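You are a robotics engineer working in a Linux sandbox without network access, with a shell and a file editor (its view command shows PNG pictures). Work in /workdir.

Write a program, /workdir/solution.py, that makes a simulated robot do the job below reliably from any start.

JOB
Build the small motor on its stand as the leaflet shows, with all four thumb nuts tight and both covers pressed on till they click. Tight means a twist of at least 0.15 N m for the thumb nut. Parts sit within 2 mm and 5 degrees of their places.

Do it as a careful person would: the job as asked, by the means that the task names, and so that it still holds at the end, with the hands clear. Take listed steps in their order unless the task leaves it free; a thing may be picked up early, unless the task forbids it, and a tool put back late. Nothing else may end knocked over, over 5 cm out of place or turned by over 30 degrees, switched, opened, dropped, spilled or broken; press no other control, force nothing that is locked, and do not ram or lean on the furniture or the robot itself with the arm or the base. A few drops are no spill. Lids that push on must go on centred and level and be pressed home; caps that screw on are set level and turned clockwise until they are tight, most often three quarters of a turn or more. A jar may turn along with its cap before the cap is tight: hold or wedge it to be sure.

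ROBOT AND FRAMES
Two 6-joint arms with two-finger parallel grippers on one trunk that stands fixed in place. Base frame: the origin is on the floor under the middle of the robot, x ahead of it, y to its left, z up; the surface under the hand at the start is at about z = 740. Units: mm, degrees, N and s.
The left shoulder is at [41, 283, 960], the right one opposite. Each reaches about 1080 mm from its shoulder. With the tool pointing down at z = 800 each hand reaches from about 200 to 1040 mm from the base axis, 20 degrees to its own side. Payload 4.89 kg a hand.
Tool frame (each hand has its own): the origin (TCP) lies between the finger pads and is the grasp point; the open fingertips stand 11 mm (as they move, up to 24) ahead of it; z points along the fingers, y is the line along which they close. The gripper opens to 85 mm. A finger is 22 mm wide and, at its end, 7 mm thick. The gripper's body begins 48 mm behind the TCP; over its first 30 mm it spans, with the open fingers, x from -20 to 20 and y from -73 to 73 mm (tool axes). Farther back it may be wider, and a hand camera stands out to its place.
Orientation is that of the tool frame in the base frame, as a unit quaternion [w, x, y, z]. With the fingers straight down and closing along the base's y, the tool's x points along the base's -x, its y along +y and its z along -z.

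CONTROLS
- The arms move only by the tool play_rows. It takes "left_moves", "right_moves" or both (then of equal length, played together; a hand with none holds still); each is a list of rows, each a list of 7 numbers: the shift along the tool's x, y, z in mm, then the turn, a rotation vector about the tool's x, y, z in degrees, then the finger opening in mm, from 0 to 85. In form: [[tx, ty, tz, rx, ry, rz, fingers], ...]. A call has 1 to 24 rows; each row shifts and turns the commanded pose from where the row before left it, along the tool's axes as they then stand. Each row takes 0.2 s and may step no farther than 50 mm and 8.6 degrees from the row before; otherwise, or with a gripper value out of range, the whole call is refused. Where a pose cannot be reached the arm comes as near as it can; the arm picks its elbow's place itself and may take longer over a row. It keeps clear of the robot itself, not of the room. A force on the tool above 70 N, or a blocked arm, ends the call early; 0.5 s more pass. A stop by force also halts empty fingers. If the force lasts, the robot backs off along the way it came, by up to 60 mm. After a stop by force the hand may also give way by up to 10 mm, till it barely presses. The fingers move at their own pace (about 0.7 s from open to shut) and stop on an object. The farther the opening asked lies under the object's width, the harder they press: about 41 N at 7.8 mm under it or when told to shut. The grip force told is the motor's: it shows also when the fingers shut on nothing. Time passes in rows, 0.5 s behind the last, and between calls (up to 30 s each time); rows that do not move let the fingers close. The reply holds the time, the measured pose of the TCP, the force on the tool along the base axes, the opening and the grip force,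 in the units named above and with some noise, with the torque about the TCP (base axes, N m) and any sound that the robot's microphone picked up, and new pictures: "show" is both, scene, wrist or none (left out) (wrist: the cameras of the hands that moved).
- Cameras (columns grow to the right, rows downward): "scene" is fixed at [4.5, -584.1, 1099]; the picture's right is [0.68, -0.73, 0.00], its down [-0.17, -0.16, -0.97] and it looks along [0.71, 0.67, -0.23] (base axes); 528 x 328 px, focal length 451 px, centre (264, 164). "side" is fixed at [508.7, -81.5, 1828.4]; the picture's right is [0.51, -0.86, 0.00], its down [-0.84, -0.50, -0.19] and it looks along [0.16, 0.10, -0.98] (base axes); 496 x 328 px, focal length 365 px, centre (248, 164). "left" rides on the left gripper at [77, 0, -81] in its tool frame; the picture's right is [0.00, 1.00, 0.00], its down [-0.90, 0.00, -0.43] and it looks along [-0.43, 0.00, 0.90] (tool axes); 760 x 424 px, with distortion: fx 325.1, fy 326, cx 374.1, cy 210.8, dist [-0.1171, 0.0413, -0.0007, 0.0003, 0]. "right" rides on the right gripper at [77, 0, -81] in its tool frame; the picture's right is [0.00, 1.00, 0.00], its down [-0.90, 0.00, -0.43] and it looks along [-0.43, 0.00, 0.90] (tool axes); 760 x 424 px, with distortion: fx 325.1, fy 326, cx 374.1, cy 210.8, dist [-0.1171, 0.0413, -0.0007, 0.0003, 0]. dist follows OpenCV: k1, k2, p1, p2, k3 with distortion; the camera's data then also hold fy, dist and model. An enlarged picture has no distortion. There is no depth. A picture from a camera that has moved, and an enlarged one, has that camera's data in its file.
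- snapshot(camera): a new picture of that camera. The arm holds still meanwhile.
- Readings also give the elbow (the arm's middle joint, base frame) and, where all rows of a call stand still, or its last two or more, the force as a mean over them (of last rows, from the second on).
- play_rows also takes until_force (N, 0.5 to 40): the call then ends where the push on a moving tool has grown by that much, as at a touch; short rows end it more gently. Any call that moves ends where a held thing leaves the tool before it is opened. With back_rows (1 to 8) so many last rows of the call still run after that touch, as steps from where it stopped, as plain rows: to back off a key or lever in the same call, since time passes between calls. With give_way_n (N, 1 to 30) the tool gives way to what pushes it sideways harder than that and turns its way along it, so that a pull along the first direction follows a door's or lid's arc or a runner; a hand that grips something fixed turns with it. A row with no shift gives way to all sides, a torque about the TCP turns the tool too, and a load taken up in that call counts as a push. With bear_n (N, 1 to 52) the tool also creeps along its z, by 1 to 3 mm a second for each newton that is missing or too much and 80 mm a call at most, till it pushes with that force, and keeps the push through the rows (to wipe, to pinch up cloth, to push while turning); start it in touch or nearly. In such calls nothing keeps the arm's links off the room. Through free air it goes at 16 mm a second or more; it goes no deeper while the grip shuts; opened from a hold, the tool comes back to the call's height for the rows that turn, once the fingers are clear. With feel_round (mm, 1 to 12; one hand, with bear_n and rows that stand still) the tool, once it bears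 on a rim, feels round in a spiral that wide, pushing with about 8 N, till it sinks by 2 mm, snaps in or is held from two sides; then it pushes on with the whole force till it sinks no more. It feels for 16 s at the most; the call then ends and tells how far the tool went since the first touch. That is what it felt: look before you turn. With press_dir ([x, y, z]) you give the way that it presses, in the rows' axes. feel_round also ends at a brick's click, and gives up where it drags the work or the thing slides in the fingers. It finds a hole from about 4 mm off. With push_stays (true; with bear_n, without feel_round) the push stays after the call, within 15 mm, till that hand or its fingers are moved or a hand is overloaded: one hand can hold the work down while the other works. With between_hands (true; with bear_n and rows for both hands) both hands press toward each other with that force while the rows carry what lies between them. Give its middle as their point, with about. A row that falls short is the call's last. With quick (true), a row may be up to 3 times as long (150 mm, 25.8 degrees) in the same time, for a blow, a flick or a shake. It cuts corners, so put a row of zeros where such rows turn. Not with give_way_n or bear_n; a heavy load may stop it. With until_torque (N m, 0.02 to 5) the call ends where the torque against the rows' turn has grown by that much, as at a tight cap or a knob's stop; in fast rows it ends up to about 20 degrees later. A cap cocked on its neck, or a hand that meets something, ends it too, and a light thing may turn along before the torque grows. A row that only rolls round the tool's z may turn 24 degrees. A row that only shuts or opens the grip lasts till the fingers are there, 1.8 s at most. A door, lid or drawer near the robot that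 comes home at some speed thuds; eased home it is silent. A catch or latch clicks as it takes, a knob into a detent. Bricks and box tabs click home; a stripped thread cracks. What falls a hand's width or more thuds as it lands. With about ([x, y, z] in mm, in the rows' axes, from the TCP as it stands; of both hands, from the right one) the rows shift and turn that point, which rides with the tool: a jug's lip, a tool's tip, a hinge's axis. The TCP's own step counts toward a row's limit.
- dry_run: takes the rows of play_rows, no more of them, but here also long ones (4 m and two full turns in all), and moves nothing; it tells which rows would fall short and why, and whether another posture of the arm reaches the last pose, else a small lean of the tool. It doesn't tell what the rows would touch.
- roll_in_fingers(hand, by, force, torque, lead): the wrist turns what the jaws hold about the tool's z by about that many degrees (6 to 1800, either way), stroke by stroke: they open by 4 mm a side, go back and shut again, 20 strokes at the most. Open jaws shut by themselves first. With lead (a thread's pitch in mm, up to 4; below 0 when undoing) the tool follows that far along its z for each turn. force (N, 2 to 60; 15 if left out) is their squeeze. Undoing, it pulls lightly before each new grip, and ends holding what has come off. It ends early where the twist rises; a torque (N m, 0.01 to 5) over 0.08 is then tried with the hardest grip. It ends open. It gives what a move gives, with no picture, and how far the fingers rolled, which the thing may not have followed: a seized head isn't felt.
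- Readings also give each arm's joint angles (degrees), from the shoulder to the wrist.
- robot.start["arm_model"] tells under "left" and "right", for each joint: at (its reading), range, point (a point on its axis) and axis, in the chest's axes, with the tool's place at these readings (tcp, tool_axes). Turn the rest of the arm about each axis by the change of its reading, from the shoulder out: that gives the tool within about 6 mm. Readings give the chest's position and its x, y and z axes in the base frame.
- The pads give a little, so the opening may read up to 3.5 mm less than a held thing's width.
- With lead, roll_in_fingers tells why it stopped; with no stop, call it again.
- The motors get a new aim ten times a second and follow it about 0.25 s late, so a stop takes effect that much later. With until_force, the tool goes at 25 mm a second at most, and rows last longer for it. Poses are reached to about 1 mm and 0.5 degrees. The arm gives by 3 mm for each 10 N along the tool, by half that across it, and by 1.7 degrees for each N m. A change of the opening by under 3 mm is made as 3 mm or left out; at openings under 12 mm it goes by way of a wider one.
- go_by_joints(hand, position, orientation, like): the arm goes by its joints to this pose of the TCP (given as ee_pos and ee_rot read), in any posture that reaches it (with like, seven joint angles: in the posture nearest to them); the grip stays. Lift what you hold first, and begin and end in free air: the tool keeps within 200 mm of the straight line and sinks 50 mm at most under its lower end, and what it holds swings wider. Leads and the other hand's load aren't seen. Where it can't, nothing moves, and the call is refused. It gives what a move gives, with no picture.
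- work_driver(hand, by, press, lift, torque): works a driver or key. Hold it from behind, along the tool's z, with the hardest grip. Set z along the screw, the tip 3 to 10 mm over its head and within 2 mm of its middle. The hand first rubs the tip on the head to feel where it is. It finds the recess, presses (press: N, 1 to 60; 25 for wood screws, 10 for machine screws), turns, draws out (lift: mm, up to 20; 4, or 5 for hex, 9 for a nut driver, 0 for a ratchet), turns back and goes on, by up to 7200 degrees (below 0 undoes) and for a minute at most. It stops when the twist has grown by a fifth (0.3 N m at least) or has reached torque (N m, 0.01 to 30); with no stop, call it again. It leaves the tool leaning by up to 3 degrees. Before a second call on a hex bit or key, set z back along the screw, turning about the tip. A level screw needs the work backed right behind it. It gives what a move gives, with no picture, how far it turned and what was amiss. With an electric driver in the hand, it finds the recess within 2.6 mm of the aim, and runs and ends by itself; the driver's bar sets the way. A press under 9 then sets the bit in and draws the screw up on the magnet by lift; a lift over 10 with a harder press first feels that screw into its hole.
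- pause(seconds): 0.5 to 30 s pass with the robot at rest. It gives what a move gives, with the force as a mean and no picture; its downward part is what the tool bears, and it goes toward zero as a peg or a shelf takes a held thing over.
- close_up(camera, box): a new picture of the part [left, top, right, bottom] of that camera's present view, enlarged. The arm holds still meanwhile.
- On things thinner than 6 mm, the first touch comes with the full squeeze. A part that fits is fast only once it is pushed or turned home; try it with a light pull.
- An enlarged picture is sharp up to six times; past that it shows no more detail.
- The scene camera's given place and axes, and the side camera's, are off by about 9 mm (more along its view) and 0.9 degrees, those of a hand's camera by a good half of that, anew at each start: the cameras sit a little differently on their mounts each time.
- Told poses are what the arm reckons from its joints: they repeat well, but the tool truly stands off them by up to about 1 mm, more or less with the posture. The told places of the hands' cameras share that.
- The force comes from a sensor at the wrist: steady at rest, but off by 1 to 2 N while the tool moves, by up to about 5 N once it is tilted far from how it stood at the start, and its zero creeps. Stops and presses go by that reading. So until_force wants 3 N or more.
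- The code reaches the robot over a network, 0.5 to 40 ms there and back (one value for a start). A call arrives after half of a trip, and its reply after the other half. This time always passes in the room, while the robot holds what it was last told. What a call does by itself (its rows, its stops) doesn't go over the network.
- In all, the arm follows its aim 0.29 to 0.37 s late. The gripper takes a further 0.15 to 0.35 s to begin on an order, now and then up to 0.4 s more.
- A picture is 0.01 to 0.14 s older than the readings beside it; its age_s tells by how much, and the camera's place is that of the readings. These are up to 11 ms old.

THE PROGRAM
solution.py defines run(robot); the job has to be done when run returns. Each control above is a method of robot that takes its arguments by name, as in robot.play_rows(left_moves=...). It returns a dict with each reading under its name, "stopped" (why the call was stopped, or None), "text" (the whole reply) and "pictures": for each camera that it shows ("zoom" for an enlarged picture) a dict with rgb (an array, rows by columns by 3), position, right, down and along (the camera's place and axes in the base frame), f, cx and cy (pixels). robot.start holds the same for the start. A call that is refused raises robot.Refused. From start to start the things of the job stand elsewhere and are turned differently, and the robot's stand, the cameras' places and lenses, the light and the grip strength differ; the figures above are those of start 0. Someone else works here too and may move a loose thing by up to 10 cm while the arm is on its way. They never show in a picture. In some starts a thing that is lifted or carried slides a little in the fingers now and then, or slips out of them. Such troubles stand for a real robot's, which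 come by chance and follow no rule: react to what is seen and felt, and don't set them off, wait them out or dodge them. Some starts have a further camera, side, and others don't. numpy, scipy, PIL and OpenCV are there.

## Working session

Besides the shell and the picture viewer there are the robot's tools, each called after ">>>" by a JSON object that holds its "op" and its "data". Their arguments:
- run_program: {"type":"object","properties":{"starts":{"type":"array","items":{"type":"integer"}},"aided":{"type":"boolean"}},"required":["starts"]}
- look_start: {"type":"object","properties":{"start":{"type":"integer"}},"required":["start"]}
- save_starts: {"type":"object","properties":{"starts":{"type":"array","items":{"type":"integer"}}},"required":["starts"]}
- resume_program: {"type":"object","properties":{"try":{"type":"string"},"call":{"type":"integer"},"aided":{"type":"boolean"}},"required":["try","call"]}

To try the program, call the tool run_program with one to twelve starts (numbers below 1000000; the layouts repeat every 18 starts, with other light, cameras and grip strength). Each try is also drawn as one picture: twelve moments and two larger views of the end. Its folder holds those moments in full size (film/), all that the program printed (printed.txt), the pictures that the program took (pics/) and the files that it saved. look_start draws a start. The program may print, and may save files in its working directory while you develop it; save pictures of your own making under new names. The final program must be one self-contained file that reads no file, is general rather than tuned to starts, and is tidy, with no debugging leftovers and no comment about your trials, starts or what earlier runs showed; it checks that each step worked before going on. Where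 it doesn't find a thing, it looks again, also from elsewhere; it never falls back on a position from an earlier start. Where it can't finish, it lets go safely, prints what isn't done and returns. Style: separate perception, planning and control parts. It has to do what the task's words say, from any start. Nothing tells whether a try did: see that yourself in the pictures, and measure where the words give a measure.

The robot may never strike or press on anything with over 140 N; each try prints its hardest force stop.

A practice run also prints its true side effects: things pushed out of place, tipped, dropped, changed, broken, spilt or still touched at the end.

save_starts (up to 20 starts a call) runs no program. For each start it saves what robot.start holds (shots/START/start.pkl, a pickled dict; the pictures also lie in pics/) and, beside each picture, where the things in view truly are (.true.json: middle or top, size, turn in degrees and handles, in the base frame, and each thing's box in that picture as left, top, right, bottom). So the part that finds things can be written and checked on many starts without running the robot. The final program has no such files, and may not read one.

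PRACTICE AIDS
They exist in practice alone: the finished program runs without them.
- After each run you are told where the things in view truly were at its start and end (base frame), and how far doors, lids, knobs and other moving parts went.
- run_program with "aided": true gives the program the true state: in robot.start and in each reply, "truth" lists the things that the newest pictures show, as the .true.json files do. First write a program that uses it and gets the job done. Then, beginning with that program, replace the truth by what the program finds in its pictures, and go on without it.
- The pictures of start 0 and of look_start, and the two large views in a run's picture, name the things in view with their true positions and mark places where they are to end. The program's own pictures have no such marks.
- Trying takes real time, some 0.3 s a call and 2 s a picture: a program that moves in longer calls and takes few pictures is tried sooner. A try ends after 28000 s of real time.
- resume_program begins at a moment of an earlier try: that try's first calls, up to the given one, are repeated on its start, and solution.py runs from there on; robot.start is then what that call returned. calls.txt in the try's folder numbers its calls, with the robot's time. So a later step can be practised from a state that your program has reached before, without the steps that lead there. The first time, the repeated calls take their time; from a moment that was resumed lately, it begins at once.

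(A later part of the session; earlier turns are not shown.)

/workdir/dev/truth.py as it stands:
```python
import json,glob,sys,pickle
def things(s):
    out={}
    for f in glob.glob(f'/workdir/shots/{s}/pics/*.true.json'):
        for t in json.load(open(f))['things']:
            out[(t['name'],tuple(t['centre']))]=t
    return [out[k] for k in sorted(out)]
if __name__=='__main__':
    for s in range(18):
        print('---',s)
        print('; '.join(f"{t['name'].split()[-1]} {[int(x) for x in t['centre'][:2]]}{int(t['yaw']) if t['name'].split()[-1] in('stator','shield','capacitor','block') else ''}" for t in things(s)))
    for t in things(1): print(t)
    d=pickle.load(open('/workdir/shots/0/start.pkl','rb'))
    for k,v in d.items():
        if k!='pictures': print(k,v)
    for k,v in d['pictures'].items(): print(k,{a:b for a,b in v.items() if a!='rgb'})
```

View /workdir/v/left0.png

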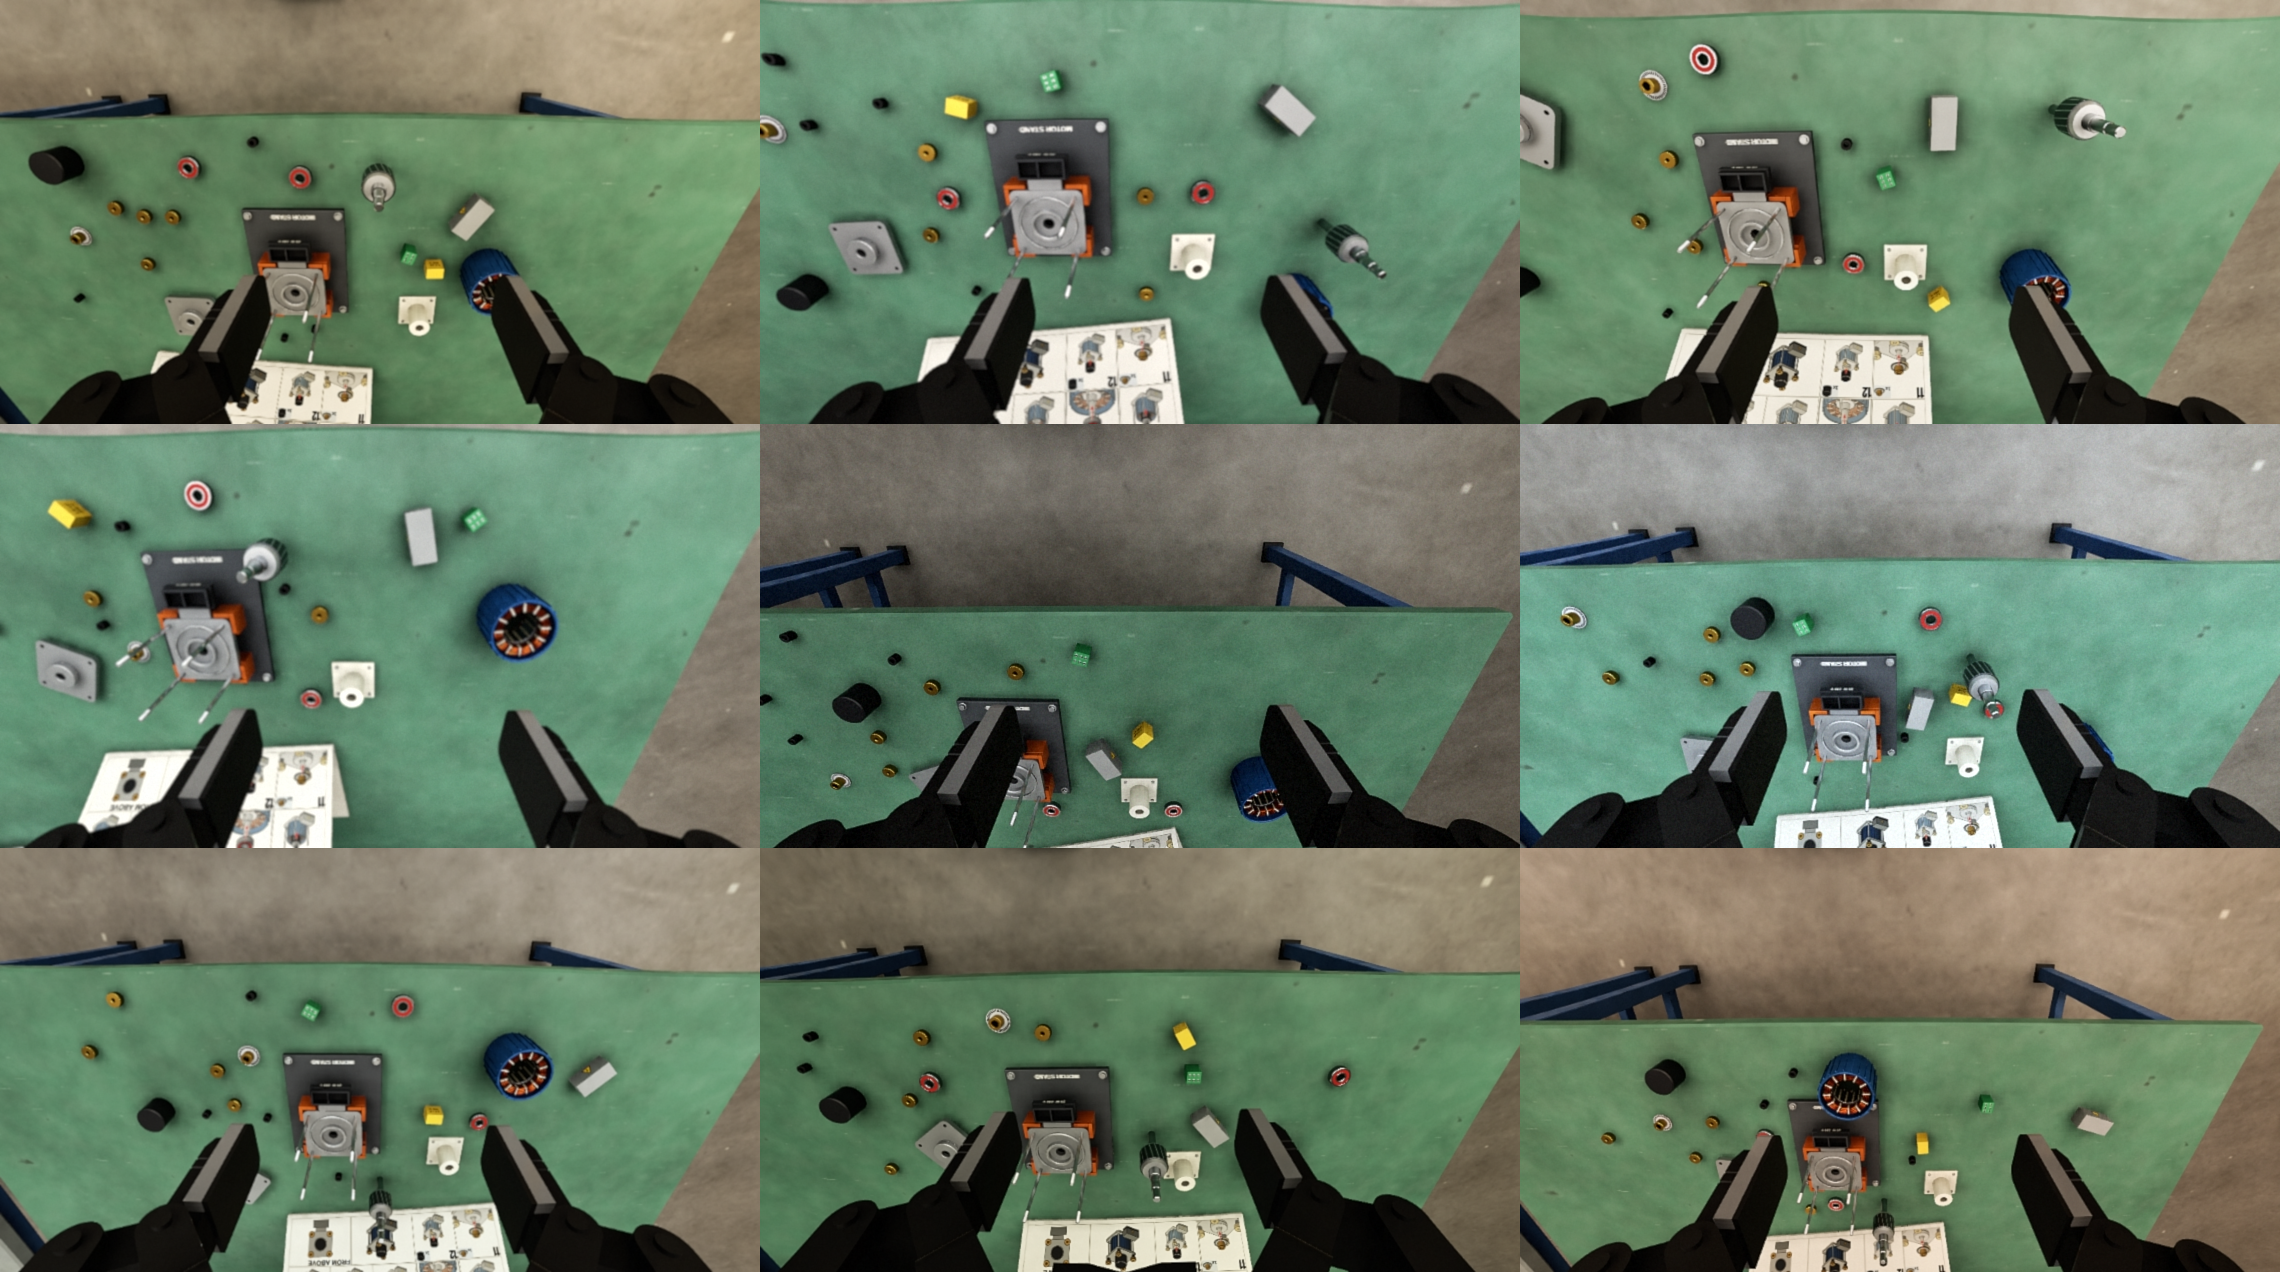

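```bash
cd /workdir; cat > dev/base.py <<'E'
import numpy as np, cv2, pickle, time
from scipy.spatial.transform import Rotation as Rot
DOWN=np.array([[-1.,0,0],[0,1,0],[0,0,-1]])
def Rz(a): return Rot.from_euler('z',a,degrees=True).as_matrix()
def Ry(a): return Rot.from_euler('y',a,degrees=True).as_matrix()
def Rx(a): return Rot.from_euler('x',a,degrees=True).as_matrix()
def down(yaw=0,pitch=0): return Rz(yaw)@Ry(-pitch)@DOWN
def q2R(q): return Rot.from_quat([q[1],q[2],q[3],q[0]]).as_matrix()
class Arm:
    def __init__(s,robot,side):
        s.robot=robot; s.side=side; s.read(robot.start); s.p=s.mp.copy(); s.R=s.mR.copy(); s.w=85.
    def read(s,r):
        s.last=r; s.mp=np.array(r[s.side+'_ee_pos'],float); s.mR=q2R(r[s.side+'_ee_rot'])
        s.F=np.array(r[s.side+'_ft_force']); s.T=np.array(r[s.side+'_wrist_torque']); s.width=r[s.side+'_width']
    def rows(s,p,R,w,step=45,turn=8):
        rv=Rot.from_matrix(s.R.T@R).as_rotvec()
        n=max(1,int(np.ceil(np.linalg.norm(p-s.p)/step)),int(np.ceil(np.degrees(np.linalg.norm(rv))/turn)))
        out=[]
        for i in range(n):
            Ri=s.R@Rot.from_rotvec(rv*i/n).as_matrix()
            out.append([*(Ri.T@(p-s.p)/n),*np.degrees(rv/n),w])
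        return [[float(x) for x in r] for r in out]
    def go(s,p=None,R=None,w=None,step=45,turn=8,hold=0,**kw):
        p=s.p if p is None else np.array(p,float); R=s.R if R is None else R
        if w is not None: s.w=float(w)
        rows=s.rows(p,R,s.w,step,turn)+[[0,0,0,0,0,0,s.w]]*hold
        for i in range(0,len(rows),24):
            r=s.robot.play_rows(**{s.side+'_moves':rows[i:i+24]},**kw); s.read(r)
            if r['stopped']:
                s.p=s.mp.copy(); s.R=s.mR.copy(); print('STOP',r['stopped']); return r
        s.p=p.copy(); s.R=R.copy(); return r
E
cat dev/base.py > solution.py; cat >> solution.py <<'E'
def run(robot):
    L=Arm(robot,'left'); Rr=Arm(robot,'right')
    print(robot.close_up(camera='scene',box=[310,85,490,220])['text'])
    r=Rr.go([780,-50,1030],down(0,20),show='wrist'); print(r['text'])
    r=Rr.go([850,0,1000],down(0,40),show='wrist'); print(r['text'])
    for b in [[150,0,380,140],[380,0,610,140],[150,120,380,260],[380,120,610,260]]:
        r=robot.close_up(camera='right',box=b)
    print(r['text'], {k:(v if k!='rgb' else v.shape) for k,v in r['pictures']['zoom'].items()})
E
```

```text
(no output)
```

>>> {"op": "run_program", "data": {"starts": [0]}}

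```text
start 0: the program ran to its end; ended at 4 s after 7 calls; force stops 0; side effects: none; picture: runs/002_start0/film.png
truly, at the start (base frame, mm): ball bearing middle [567.0, -41.0, 745.0], turned 26.0 degrees; finned stator middle [737.0, 394.0, 772.0], turned -17.0 degrees; motor rotor middle [570.0, 223.0, 806.0], turned -127.0 degrees; ball bearing middle [582.0, 116.0, 745.0], turned -163.0 degrees; rear end shield middle [839.0, -100.0, 751.0], turned -90.0 degrees; spacer sleeve middle [808.0, -314.0, 746.0], turned 121.0 degrees; spacer sleeve middle [862.0, 113.0, 746.0], turned -128.0 degrees; spacer sleeve middle [885.0, 56.0, 746.0], turned 59.0 degrees; spacer sleeve middle [533.0, 57.0, 746.0], turned 161.0 degrees; encoder wheel middle [682.0, -260.0, 747.0], turned -139.0 degrees; run capacitor middle [727.0, 309.0, 753.0], turned -89.0 degrees; terminal block middle [700.0, 269.0, 752.0], turned -19.0 degrees; thumb nut middle [644.0, -133.0, 745.0], turned 153.0 degrees; thumb nut middle [644.0, -86.0, 745.0], turned 78.0 degrees; thumb nut middle [630.0, -176.0, 745.0], turned -109.0 degrees; thumb nut middle [731.0, -155.0, 745.0], turned -176.0 degrees
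truly, at the end (base frame, mm): ball bearing middle [567.0, -41.0, 745.0], turned 26.0 degrees; finned stator middle [737.0, 394.0, 772.0], turned -17.0 degrees; motor rotor middle [570.0, 223.0, 806.0], turned -127.0 degrees; ball bearing middle [582.0, 116.0, 745.0], turned -163.0 degrees; rear end shield middle [839.0, -100.0, 751.0], turned -90.0 degrees; spacer sleeve middle [808.0, -314.0, 746.0], turned 121.0 degrees; spacer sleeve middle [862.0, 113.0, 746.0], turned -128.0 degrees; spacer sleeve middle [885.0, 56.0, 746.0], turned 59.0 degrees; spacer sleeve middle [533.0, 57.0, 746.0], turned 161.0 degrees; encoder wheel middle [682.0, -260.0, 747.0], turned -139.0 degrees; run capacitor middle [727.0, 309.0, 753.0], turned -89.0 degrees; terminal block middle [700.0, 269.0, 752.0], turned -19.0 degrees; thumb nut middle [644.0, -133.0, 745.0], turned 153.0 degrees; thumb nut middle [644.0, -86.0, 745.0], turned 78.0 degrees; thumb nut middle [630.0, -176.0, 745.0], turned -109.0 degrees; thumb nut middle [731.0, -155.0, 745.0], turned -176.0 degrees
2.43 times; it has an f, cx and cy of its own
t: 2.3
left_ee_pos: [514.5, 222.2, 1080.0]
left_ee_rot: [-0.001, -0.001, 1.0, 0.0]
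left_ft_force: [-0.1, 0.1, -0.1]
left_wrist_torque: [0.0, -0.02, -0.01]
left_width: 85.3
left_grasp_force: 0.1
left_joint angles: [7.9, -1.3, 0.0, 100.5, 99.1, 90.0, 8.0]
left_elbow: [50.0, 414.1, 1384.9]
right_ee_pos: [780.1, -48.9, 1030.0]
right_ee_rot: [0.174, -0.001, 0.985, -0.001]
right_ft_force: [-0.1, 0.3, -0.2]
right_wrist_torque: [-0.08, -0.02, -0.01]
right_width: 85.3
right_grasp_force: 0.0
right_joint angles: [19.7, 35.5, 0.0, 66.4, 120.8, 96.7, 18.6]
right_elbow: [290.1, -330.0, 1305.8]
right joints allow a turn about the tool's z of: [150.0, -190.0]
chest position: [0.1, 0.0, 960.1]
chest axes: [[1.0, 0.0001, 0.0], [-0.0001, 1.0, -0.0001], [0.0, 0.0001, 1.0]]
t: 3.5
left_ee_pos: [514.3, 221.9, 1080.0]
left_ee_rot: [-0.001, -0.001, 1.0, 0.0]
left_ft_force: [0.1, -0.2, 0.1]
left_wrist_torque: [0.01, 0.01, 0.02]
left_width: 85.3
left_grasp_force: 0.1
left_joint angles: [7.9, -1.3, 0.0, 100.5, 99.1, 90.0, 8.0]
left_elbow: [50.0, 414.1, 1384.9]
right_ee_pos: [849.4, 0.6, 1001.4]
right_ee_rot: [0.34, 0.0, 0.94, -0.001]
right_ft_force: [0.4, 0.3, 0.0]
right_wrist_torque: [-0.04, 0.06, -0.04]
right_width: 85.3
right_grasp_force: 0.0
right_joint angles: [23.4, 45.2, 0.0, 64.7, 147.2, 104.9, 18.4]
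right_elbow: [334.0, -293.8, 1259.9]
right joints allow a turn about the tool's z of: [150.0, -190.0]
chest position: [-0.0, -0.1, 960.1]
chest axes: [[1.0, 0.0001, 0.0001], [-0.0001, 1.0, 0.0], [-0.0001, 0.0, 1.0]]
2.84 times; it has an f, cx and cy of its own {'position': array([7.3880e+02, 3.0000e-01, 1.0149e+03]), 'right': array([ 1.3e-03,  1.0e+00, -4.0e-04]), 'down': array([ 4.165e-01, -2.000e-04,  9.091e-01]), 'along': array([ 0.9091, -0.0014, -0.4165]), 'f': 924.2, 'cx': 15.0, 'cy': 273.3, 'age_s': 0.027, 'rgb': (422, 760, 3)}
```

```bash
cd /workdir; ls -R runs/002_start0; cat runs/002_start0/calls.txt
```

```text
runs/002_start0:
calls.txt
film
film.png
pics
printed.txt
solution.py

runs/002_start0/film:
00_0s.png
01_0s.png
02_0s.png
03_0s.png
04_0s.png
05_0s.png
06_4s.png
07_4s.png
08_4s.png
09_4s.png
10_4s.png
11_4s.png

runs/002_start0/pics:
000_left.json
000_left.png
000_right.json
000_right.png
000_scene.json
000_scene.png
000_side.json
000_side.png
001_zoom.json
001_zoom.png
002_right.json
002_right.png
003_right.json
003_right.png
004_zoom.json
004_zoom.png
005_zoom.json
005_zoom.png
006_zoom.json
006_zoom.png
007_zoom.json
007_zoom.png
1 0.0 s close_up
2 2.3 s play_rows
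3 3.5 s play_rows
4 3.5 s close_up
5 3.5 s close_up
6 3.5 s close_up
7 3.6 s close_up
```

View /workdir/runs/002_start0/pics/003_right.png

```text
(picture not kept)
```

View /workdir/runs/002_start0/pics/001_zoom.png

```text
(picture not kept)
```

```bash
cd /workdir; cat dev/base.py > solution.py; cat >> solution.py <<'E'
def zoomat(robot,cam,pic,P,half):
    d=np.array(P)-pic['position']; z=d@pic['along']
    x=np.array([d@pic['right'],d@pic['down']])/z; r2=x@x
    x=x*(1-0.1171*r2+0.0413*r2*r2)
    u=pic['cx']+pic['f']*x[0]; v=pic['cy']+pic['f']*x[1]; h=half/z*pic['f']
    b=[int(max(0,u-h*1.79)),int(max(0,v-h)),int(min(760,u+h*1.79)),int(min(424,v+h))]
    return robot.close_up(camera=cam,box=b)
def run(robot):
    L=Arm(robot,'left'); Rr=Arm(robot,'right')
    r=Rr.go([850,0,1060],down(0,50),show='wrist')
    for b in [[150,0,380,130],[380,0,610,130],[150,90,380,220],[380,90,610,220],[150,170,380,300],[380,170,610,300]]:
        r=robot.close_up(camera='right',box=b)
    r=Rr.go([700,-300,1060],down(0,0))
    # stand
    r=L.go([790,92,930],down(0,0),show='wrist')
    zoomat(robot,'left',r['pictures']['left'],[780,92,780],60)
    zoomat(robot,'left',r['pictures']['left'],[710,92,780],40)
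    r=L.go([700,92,900],down(180-10,-20),show='wrist') if False else L.go([700,92,930],down(0,10),show='wrist')
    zoomat(robot,'left',r['pictures']['left'],[760,92,800],70)
    r=L.go([760,-20,920],down(80,10),show='wrist')
    zoomat(robot,'left',r['pictures']['left'],[760,92,800],80)
    r=L.go([760,92,960],down(0,0))
    r=L.go([760,210,920],down(-80,10),show='wrist')
    zoomat(robot,'left',r['pictures']['left'],[760,92,800],80)
    r=L.go([700,290,860],down(0,0),show='wrist')
    zoomat(robot,'left',r['pictures']['left'],[715,290,755],35)
    zoomat(robot,'left',r['pictures']['left'],[655,355,755],35)
    zoomat(robot,'left',r['pictures']['left'],[737,394,790],55)
    zoomat(robot,'left',r['pictures']['left'],[840,290,770],55)
E
```

```text
(no output)
```

>>> {"op": "run_program", "data": {"starts": [0]}}

```text
start 0: the program ran to its end; ended at 20 s after 23 calls; force stops 0; side effects: none; picture: runs/003_start0/film.png
truly, at the start (base frame, mm): ball bearing middle [567.0, -41.0, 745.0], turned 26.0 degrees; finned stator middle [737.0, 394.0, 772.0], turned -17.0 degrees; motor rotor middle [570.0, 223.0, 806.0], turned -127.0 degrees; ball bearing middle [582.0, 116.0, 745.0], turned -163.0 degrees; rear end shield middle [839.0, -100.0, 751.0], turned -90.0 degrees; spacer sleeve middle [808.0, -314.0, 746.0], turned 121.0 degrees; spacer sleeve middle [862.0, 113.0, 746.0], turned -128.0 degrees; spacer sleeve middle [885.0, 56.0, 746.0], turned 59.0 degrees; spacer sleeve middle [533.0, 57.0, 746.0], turned 161.0 degrees; encoder wheel middle [682.0, -260.0, 747.0], turned -139.0 degrees; run capacitor middle [727.0, 309.0, 753.0], turned -89.0 degrees; terminal block middle [700.0, 269.0, 752.0], turned -19.0 degrees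; thumb nut middle [644.0, -133.0, 745.0], turned 153.0 degrees; thumb nut middle [644.0, -86.0, 745.0], turned 78.0 degrees; thumb nut middle [630.0, -176.0, 745.0], turned -109.0 degrees; thumb nut middle [731.0, -155.0, 745.0], turned -176.0 degrees
truly, at the end (base frame, mm): ball bearing middle [567.0, -41.0, 745.0], turned 26.0 degrees; finned stator middle [737.0, 394.0, 772.0], turned -17.0 degrees; motor rotor middle [570.0, 223.0, 806.0], turned -127.0 degrees; ball bearing middle [582.0, 116.0, 745.0], turned -163.0 degrees; rear end shield middle [839.0, -100.0, 751.0], turned -90.0 degrees; spacer sleeve middle [808.0, -314.0, 746.0], turned 121.0 degrees; spacer sleeve middle [862.0, 113.0, 746.0], turned -128.0 degrees; spacer sleeve middle [885.0, 56.0, 746.0], turned 59.0 degrees; spacer sleeve middle [533.0, 57.0, 746.0], turned 161.0 degrees; encoder wheel middle [682.0, -260.0, 747.0], turned -139.0 degrees; run capacitor middle [727.0, 309.0, 753.0], turned -89.0 degrees; terminal block middle [700.0, 269.0, 752.0], turned -19.0 degrees; thumb nut middle [644.0, -133.0, 745.0], turned 153.0 degrees; thumb nut middle [644.0, -86.0, 745.0], turned 78.0 degrees; thumb nut middle [630.0, -176.0, 745.0], turned -109.0 degrees; thumb nut middle [731.0, -155.0, 745.0], turned -176.0 degrees
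```

```bash
cd /workdir; cat > dev/mont.py <<'E'
import sys,cv2,numpy as np,glob
def mont(files,out,cols=2,rot=False,scale=1.0,label=True):
    ims=[]
    for f in files:
        i=cv2.imread(f) if isinstance(f,str) else f
        if rot: i=i[::-1,::-1].copy()
        if scale!=1: i=cv2.resize(i,None,fx=scale,fy=scale,interpolation=cv2.INTER_AREA if scale<1 else cv2.INTER_CUBIC)
        if label and isinstance(f,str): cv2.putText(i,f.split('/')[-1][:-4],(3,14),0,0.5,(0,255,255),1)
        ims.append(i)
    h=max(i.shape[0] for i in ims); w=max(i.shape[1] for i in ims)
    M=np.zeros((h*((len(ims)+cols-1)//cols),w*cols,3),np.uint8)
    for k,i in enumerate(ims): M[k//cols*h:k//cols*h+i.shape[0],k%cols*w:k%cols*w+i.shape[1]]=i
    cv2.imwrite(out,M)
if __name__=='__main__':
    import argparse
    a=argparse.ArgumentParser(); a.add_argument('run'); a.add_argument('ids',nargs='+'); a.add_argument('-c',type=int,default=2); a.add_argument('-r',action='store_true'); a.add_argument('-s',type=float,default=1); a.add_argument('-o',default='m')
    a=a.parse_args()
    d=glob.glob(f'/workdir/runs/{a.run}*')[0]
    fs=[]
    for i in a.ids:
        if '-' in i:
            lo,hi=map(int,i.split('-'))
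        else: lo=hi=int(i)
        for k in range(lo,hi+1): fs+=sorted(glob.glob(f'{d}/pics/{k:03d}_*.png'))
    mont(fs,f'/workdir/v/{a.o}.png',a.c,a.r,a.s)
E
ls runs/003_start0/pics/*.png | xargs -n1 basename | tr '\n' ' '; python3 dev/mont.py 003 7 6 5 4 3 2 -r; python3 dev/mont.py 003 8-16 -r -c 3 -o m2;  python3 dev/mont.py 003 17-21 -r -o m3
```

```text
000_left.png 000_right.png 000_scene.png 000_side.png 001_right.png 002_zoom.png 003_zoom.png 004_zoom.png 005_zoom.png 006_zoom.png 007_zoom.png 009_left.png 011_zoom.png 012_zoom.png 013_left.png 014_zoom.png 015_left.png 016_zoom.png 019_left.png 020_zoom.png 021_left.png 023_zoom.png 024_zoom.png 025_zoom.png 026_zoom.png 
```

View /workdir/v/m.png

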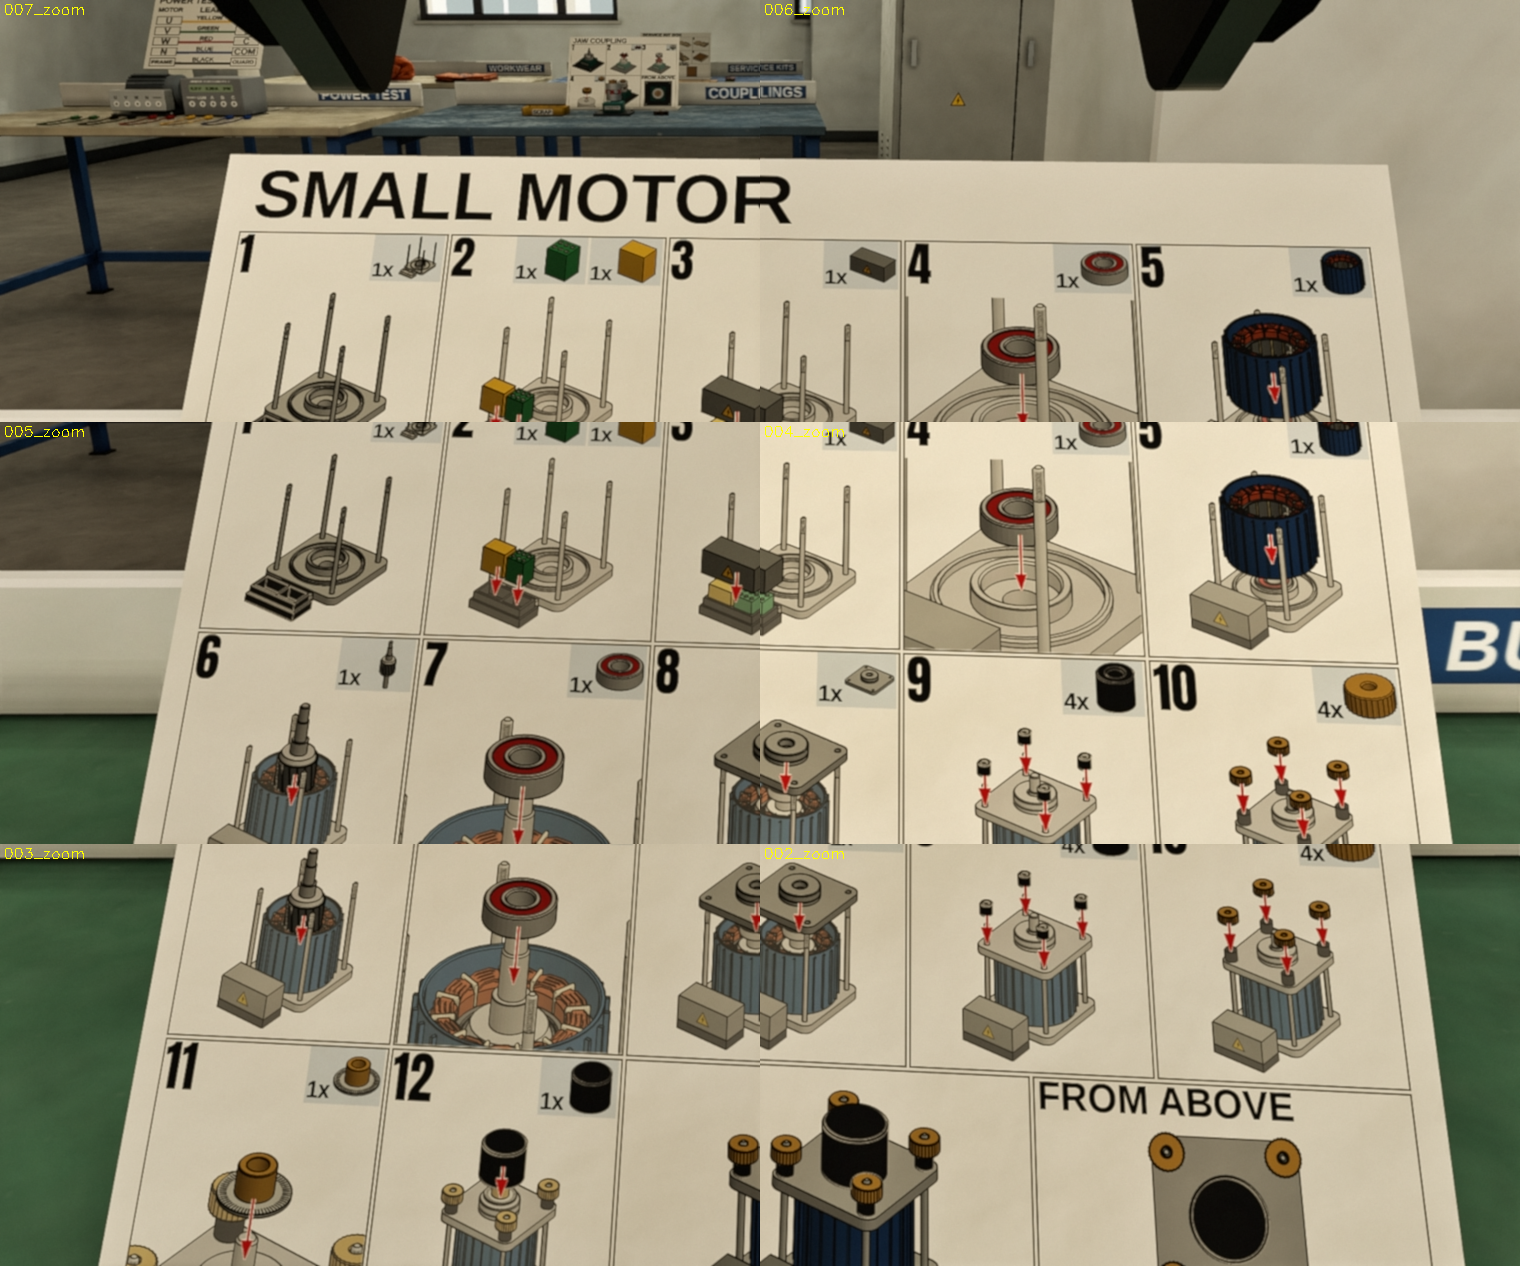

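View /workdir/v/m2.png

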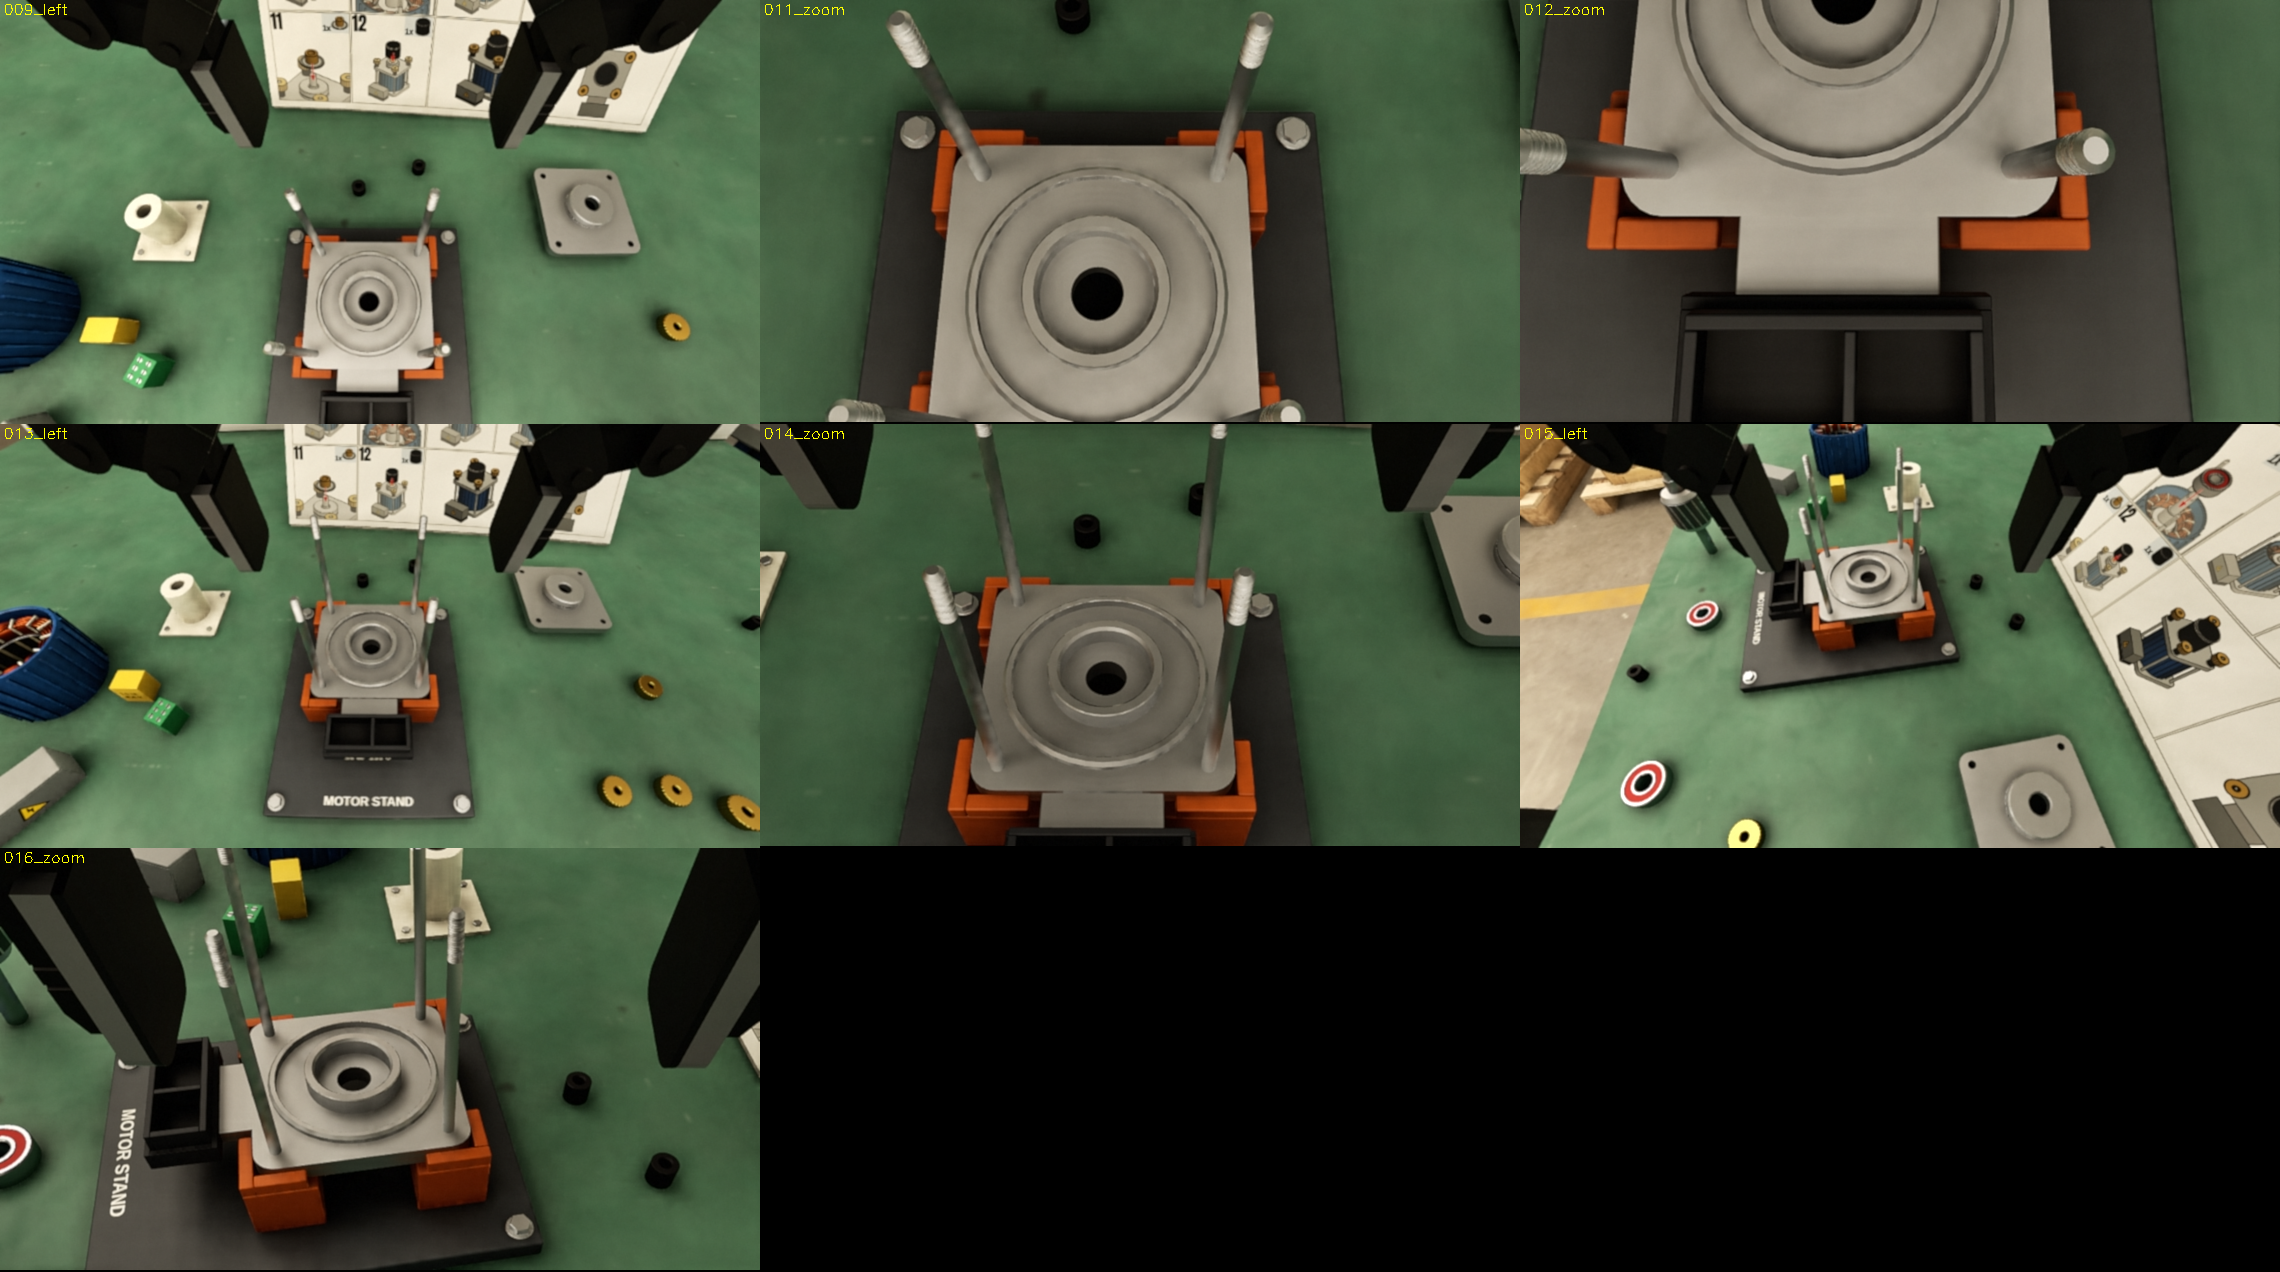

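View /workdir/v/m3.png

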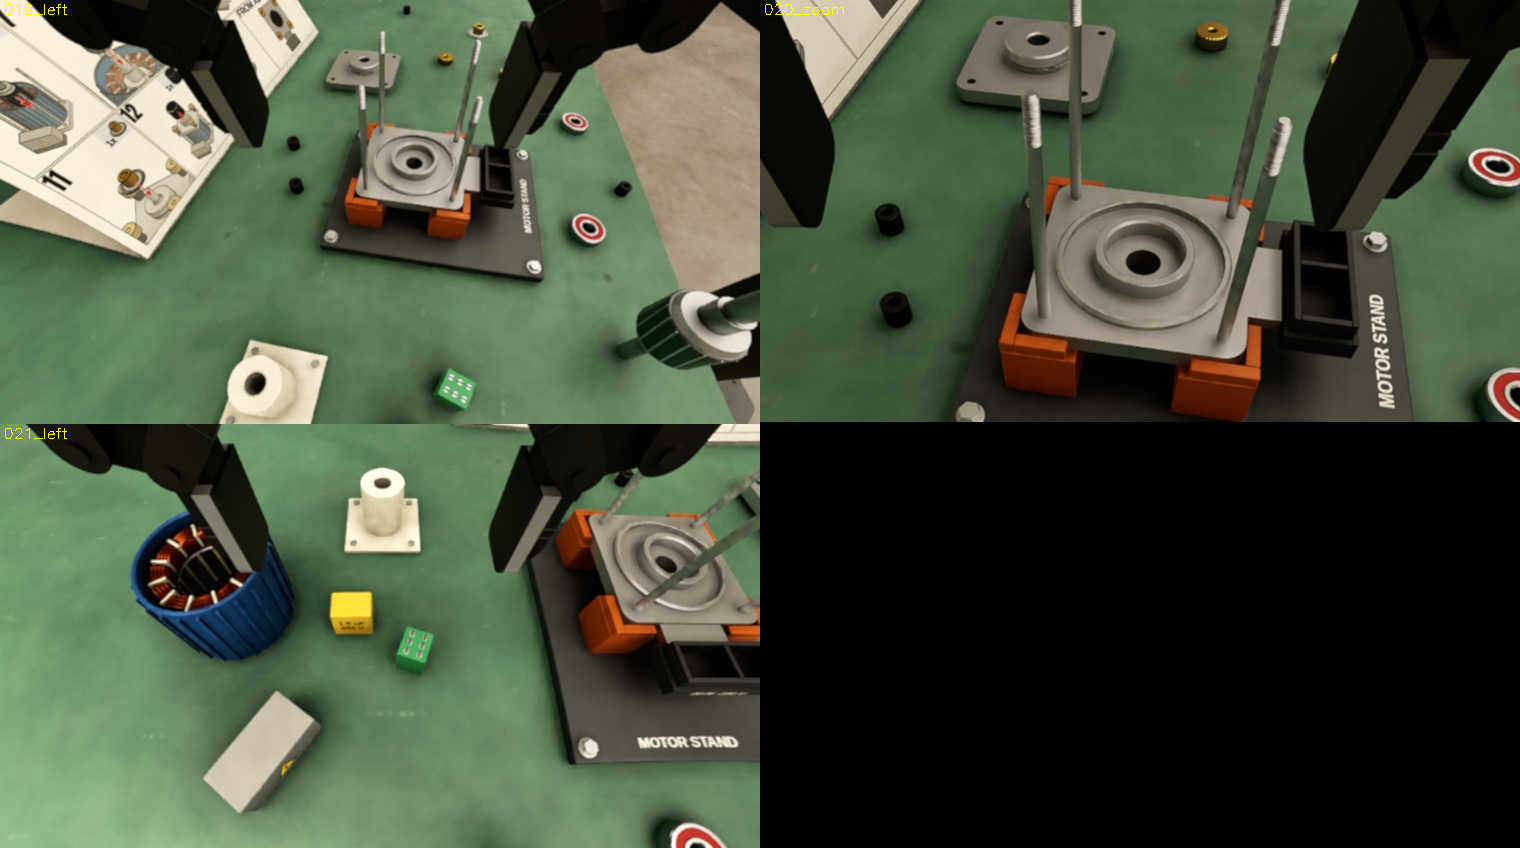

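```bash
cd /workdir; cat > dev/stands.py <<'E'
import pickle,numpy as np,cv2,sys
sys.path.insert(0,'dev')
from truth import things
def plane(pic,z,xs,ys):
    X,Y=np.meshgrid(xs,ys,indexing='ij'); d=np.stack([X,Y,0*X+z],-1)-pic['position']
    zz=d@pic['along']; x=d@pic['right']/zz; y=d@pic['down']/zz
    if 'dist' in pic:
        k=pic['dist']; r2=x*x+y*y; g=1+k[0]*r2+k[1]*r2*r2; x=x*g;y=y*g
    return cv2.remap(pic['rgb'],(pic['cx']+pic['f']*x).astype('f4'),(pic['cy']+pic.get('fy',pic['f'])*y).astype('f4'),cv2.INTER_LINEAR)
xs=np.arange(1250,400,-2.);ys=np.arange(750,-600,-2.)
ims=[]
for s in range(18):
    d=pickle.load(open(f'shots/{s}/start.pkl','rb'))
    pts=[]
    for c in('left','right'):
        im=plane(d['pictures'][c],775,xs,ys); hsv=cv2.cvtColor(im,cv2.COLOR_RGB2HSV)
        m=(hsv[...,0]<14)&(hsv[...,0]>5)&(hsv[...,1]>170)&(hsv[...,2]>80)
        m=cv2.morphologyEx(m.astype('u1'),cv2.MORPH_OPEN,np.ones((3,3)))
        i,j=np.nonzero(m); pts+=list(zip(xs[i],ys[j]))
    pts=np.array(pts); med=np.median(pts,0); pts=pts[np.linalg.norm(pts-med,axis=1)<130]
    c=(pts.min(0)+pts.max(0))/2
    dl=lambda p:np.hypot(p[0]-60,p[1]-420); dr=lambda p:np.hypot(p[0]-60,p[1]+420)
    far=[(t['name'].split()[-1],int(min(dl(t['centre']),dr(t['centre'])))) for t in things(s) if min(dl(t['centre']),dr(t['centre']))>890]
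    print(s,list(d['pictures'].keys())[3:],c,'L',int(dl(c)),'R',int(dr(c)),far,d['left_ee_pos'],d['right_ee_pos'],d['arm_model']['left']['point'][0],round(d['pictures']['left']['f']))
E
python3 dev/stands.py; python3 dev/mont.py 003 23-26 -r -o m3
```

```text
0 ['side'] [748.  97.] L 760 R 860 [('sleeve', 901)] [514.6, 221.9, 1079.9] [553.2, -285.7, 1108.1] [60.0, 420.0, 0.0] 325
1 ['side'] [746.  99.] L 757 R 860 [('sleeve', 909)] [644.7, 205.9, 1057.3] [519.8, -208.9, 1123.8] [60.0, 420.0, 0.0] 325
2 ['side'] [748. 146.] L 740 R 890 [('sleeve', 938)] [630.7, 322.7, 1056.1] [561.0, -285.7, 1026.3] [60.0, 420.0, 0.0] 325
3 ['side'] [745.  52.] L 777 R 831 [] [633.7, 274.9, 1061.7] [611.0, -315.7, 1051.4] [60.0, 420.0, 0.0] 325
4 ['side'] [850.   1.] L 894 R 895 [('bearing', 922), ('bearing', 986), ('shield', 894)] [529.3, 183.7, 1041.0] [508.2, -235.9, 1115.8] [60.0, 420.0, 0.0] 325
5 ['side'] [758. 110.] L 763 R 876 [('sleeve', 958)] [532.8, 173.7, 1066.4] [546.4, -270.5, 1031.8] [60.0, 420.0, 0.0] 325
6 ['side'] [846. 206.] L 814 R 1004 [('rotor', 939), ('shield', 1021), ('sleeve', 945)] [606.0, 259.6, 1102.1] [643.4, -198.6, 1083.4] [60.0, 420.0, 0.0] 325
7 ['side'] [739. 144.] L 732 R 882 [('sleeve', 939)] [498.7, 257.3, 1063.6] [610.3, -200.6, 1069.4] [60.0, 420.0, 0.0] 325
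8 ['side'] [812. 109.] L 813 R 919 [('bearing', 975), ('rotor', 939), ('shield', 907), ('sleeve', 967), ('nut', 1011)] [524.4, 199.7, 1112.0] [523.2, -199.2, 1084.8] [60.0, 420.0, 0.0] 325
9 ['side'] [793.  98.] L 800 R 897 [('shield', 914), ('sleeve', 981), ('nut', 978)] [590.8, 244.3, 1111.5] [587.4, -148.3, 1032.1] [60.0, 420.0, 0.0] 325
10 ['side'] [692.  43.] L 735 R 783 [] [538.8, 153.3, 1108.5] [702.3, -363.9, 1019.0] [60.0, 420.0, 0.0] 325
11 ['side'] [755.  53.] L 785 R 840 [] [537.0, 160.7, 1029.3] [668.8, -303.6, 1044.2] [60.0, 420.0, 0.0] 325
12 ['side'] [844. 193.] L 816 R 995 [('bearing', 946), ('wheel', 945), ('stator', 956), ('sleeve', 913), ('nut', 975)] [642.5, 399.8, 1079.2] [616.7, -186.4, 1014.7] [60.0, 420.0, 0.0] 325
13 ['side'] [745. 100.] L 756 R 860 [('sleeve', 894), ('nut', 947)] [670.3, 328.4, 1028.4] [568.8, -171.2, 1078.1] [60.0, 420.0, 0.0] 325
14 ['side'] [747. 145.] L 739 R 889 [] [485.0, 376.1, 1018.5] [557.9, -53.5, 1076.1] [60.0, 420.0, 0.0] 325
15 ['side'] [843.  -7.] L 891 R 885 [('bearing', 983), ('sleeve', 910), ('nut', 962)] [542.5, 142.6, 1118.3] [672.2, -367.1, 1079.2] [60.0, 420.0, 0.0] 325
16 ['side'] [840.  40.] L 867 R 905 [('bearing', 986), ('cover', 964), ('sleeve', 1001), ('nut', 918)] [528.9, 185.0, 1092.9] [555.5, -280.9, 1077.8] [60.0, 420.0, 0.0] 325
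17 ['side'] [848. 199.] L 818 R 1002 [('rotor', 935), ('shield', 897), ('nut', 952)] [636.7, 315.3, 1104.2] [538.4, -156.6, 1052.5] [60.0, 420.0, 0.0] 325
```

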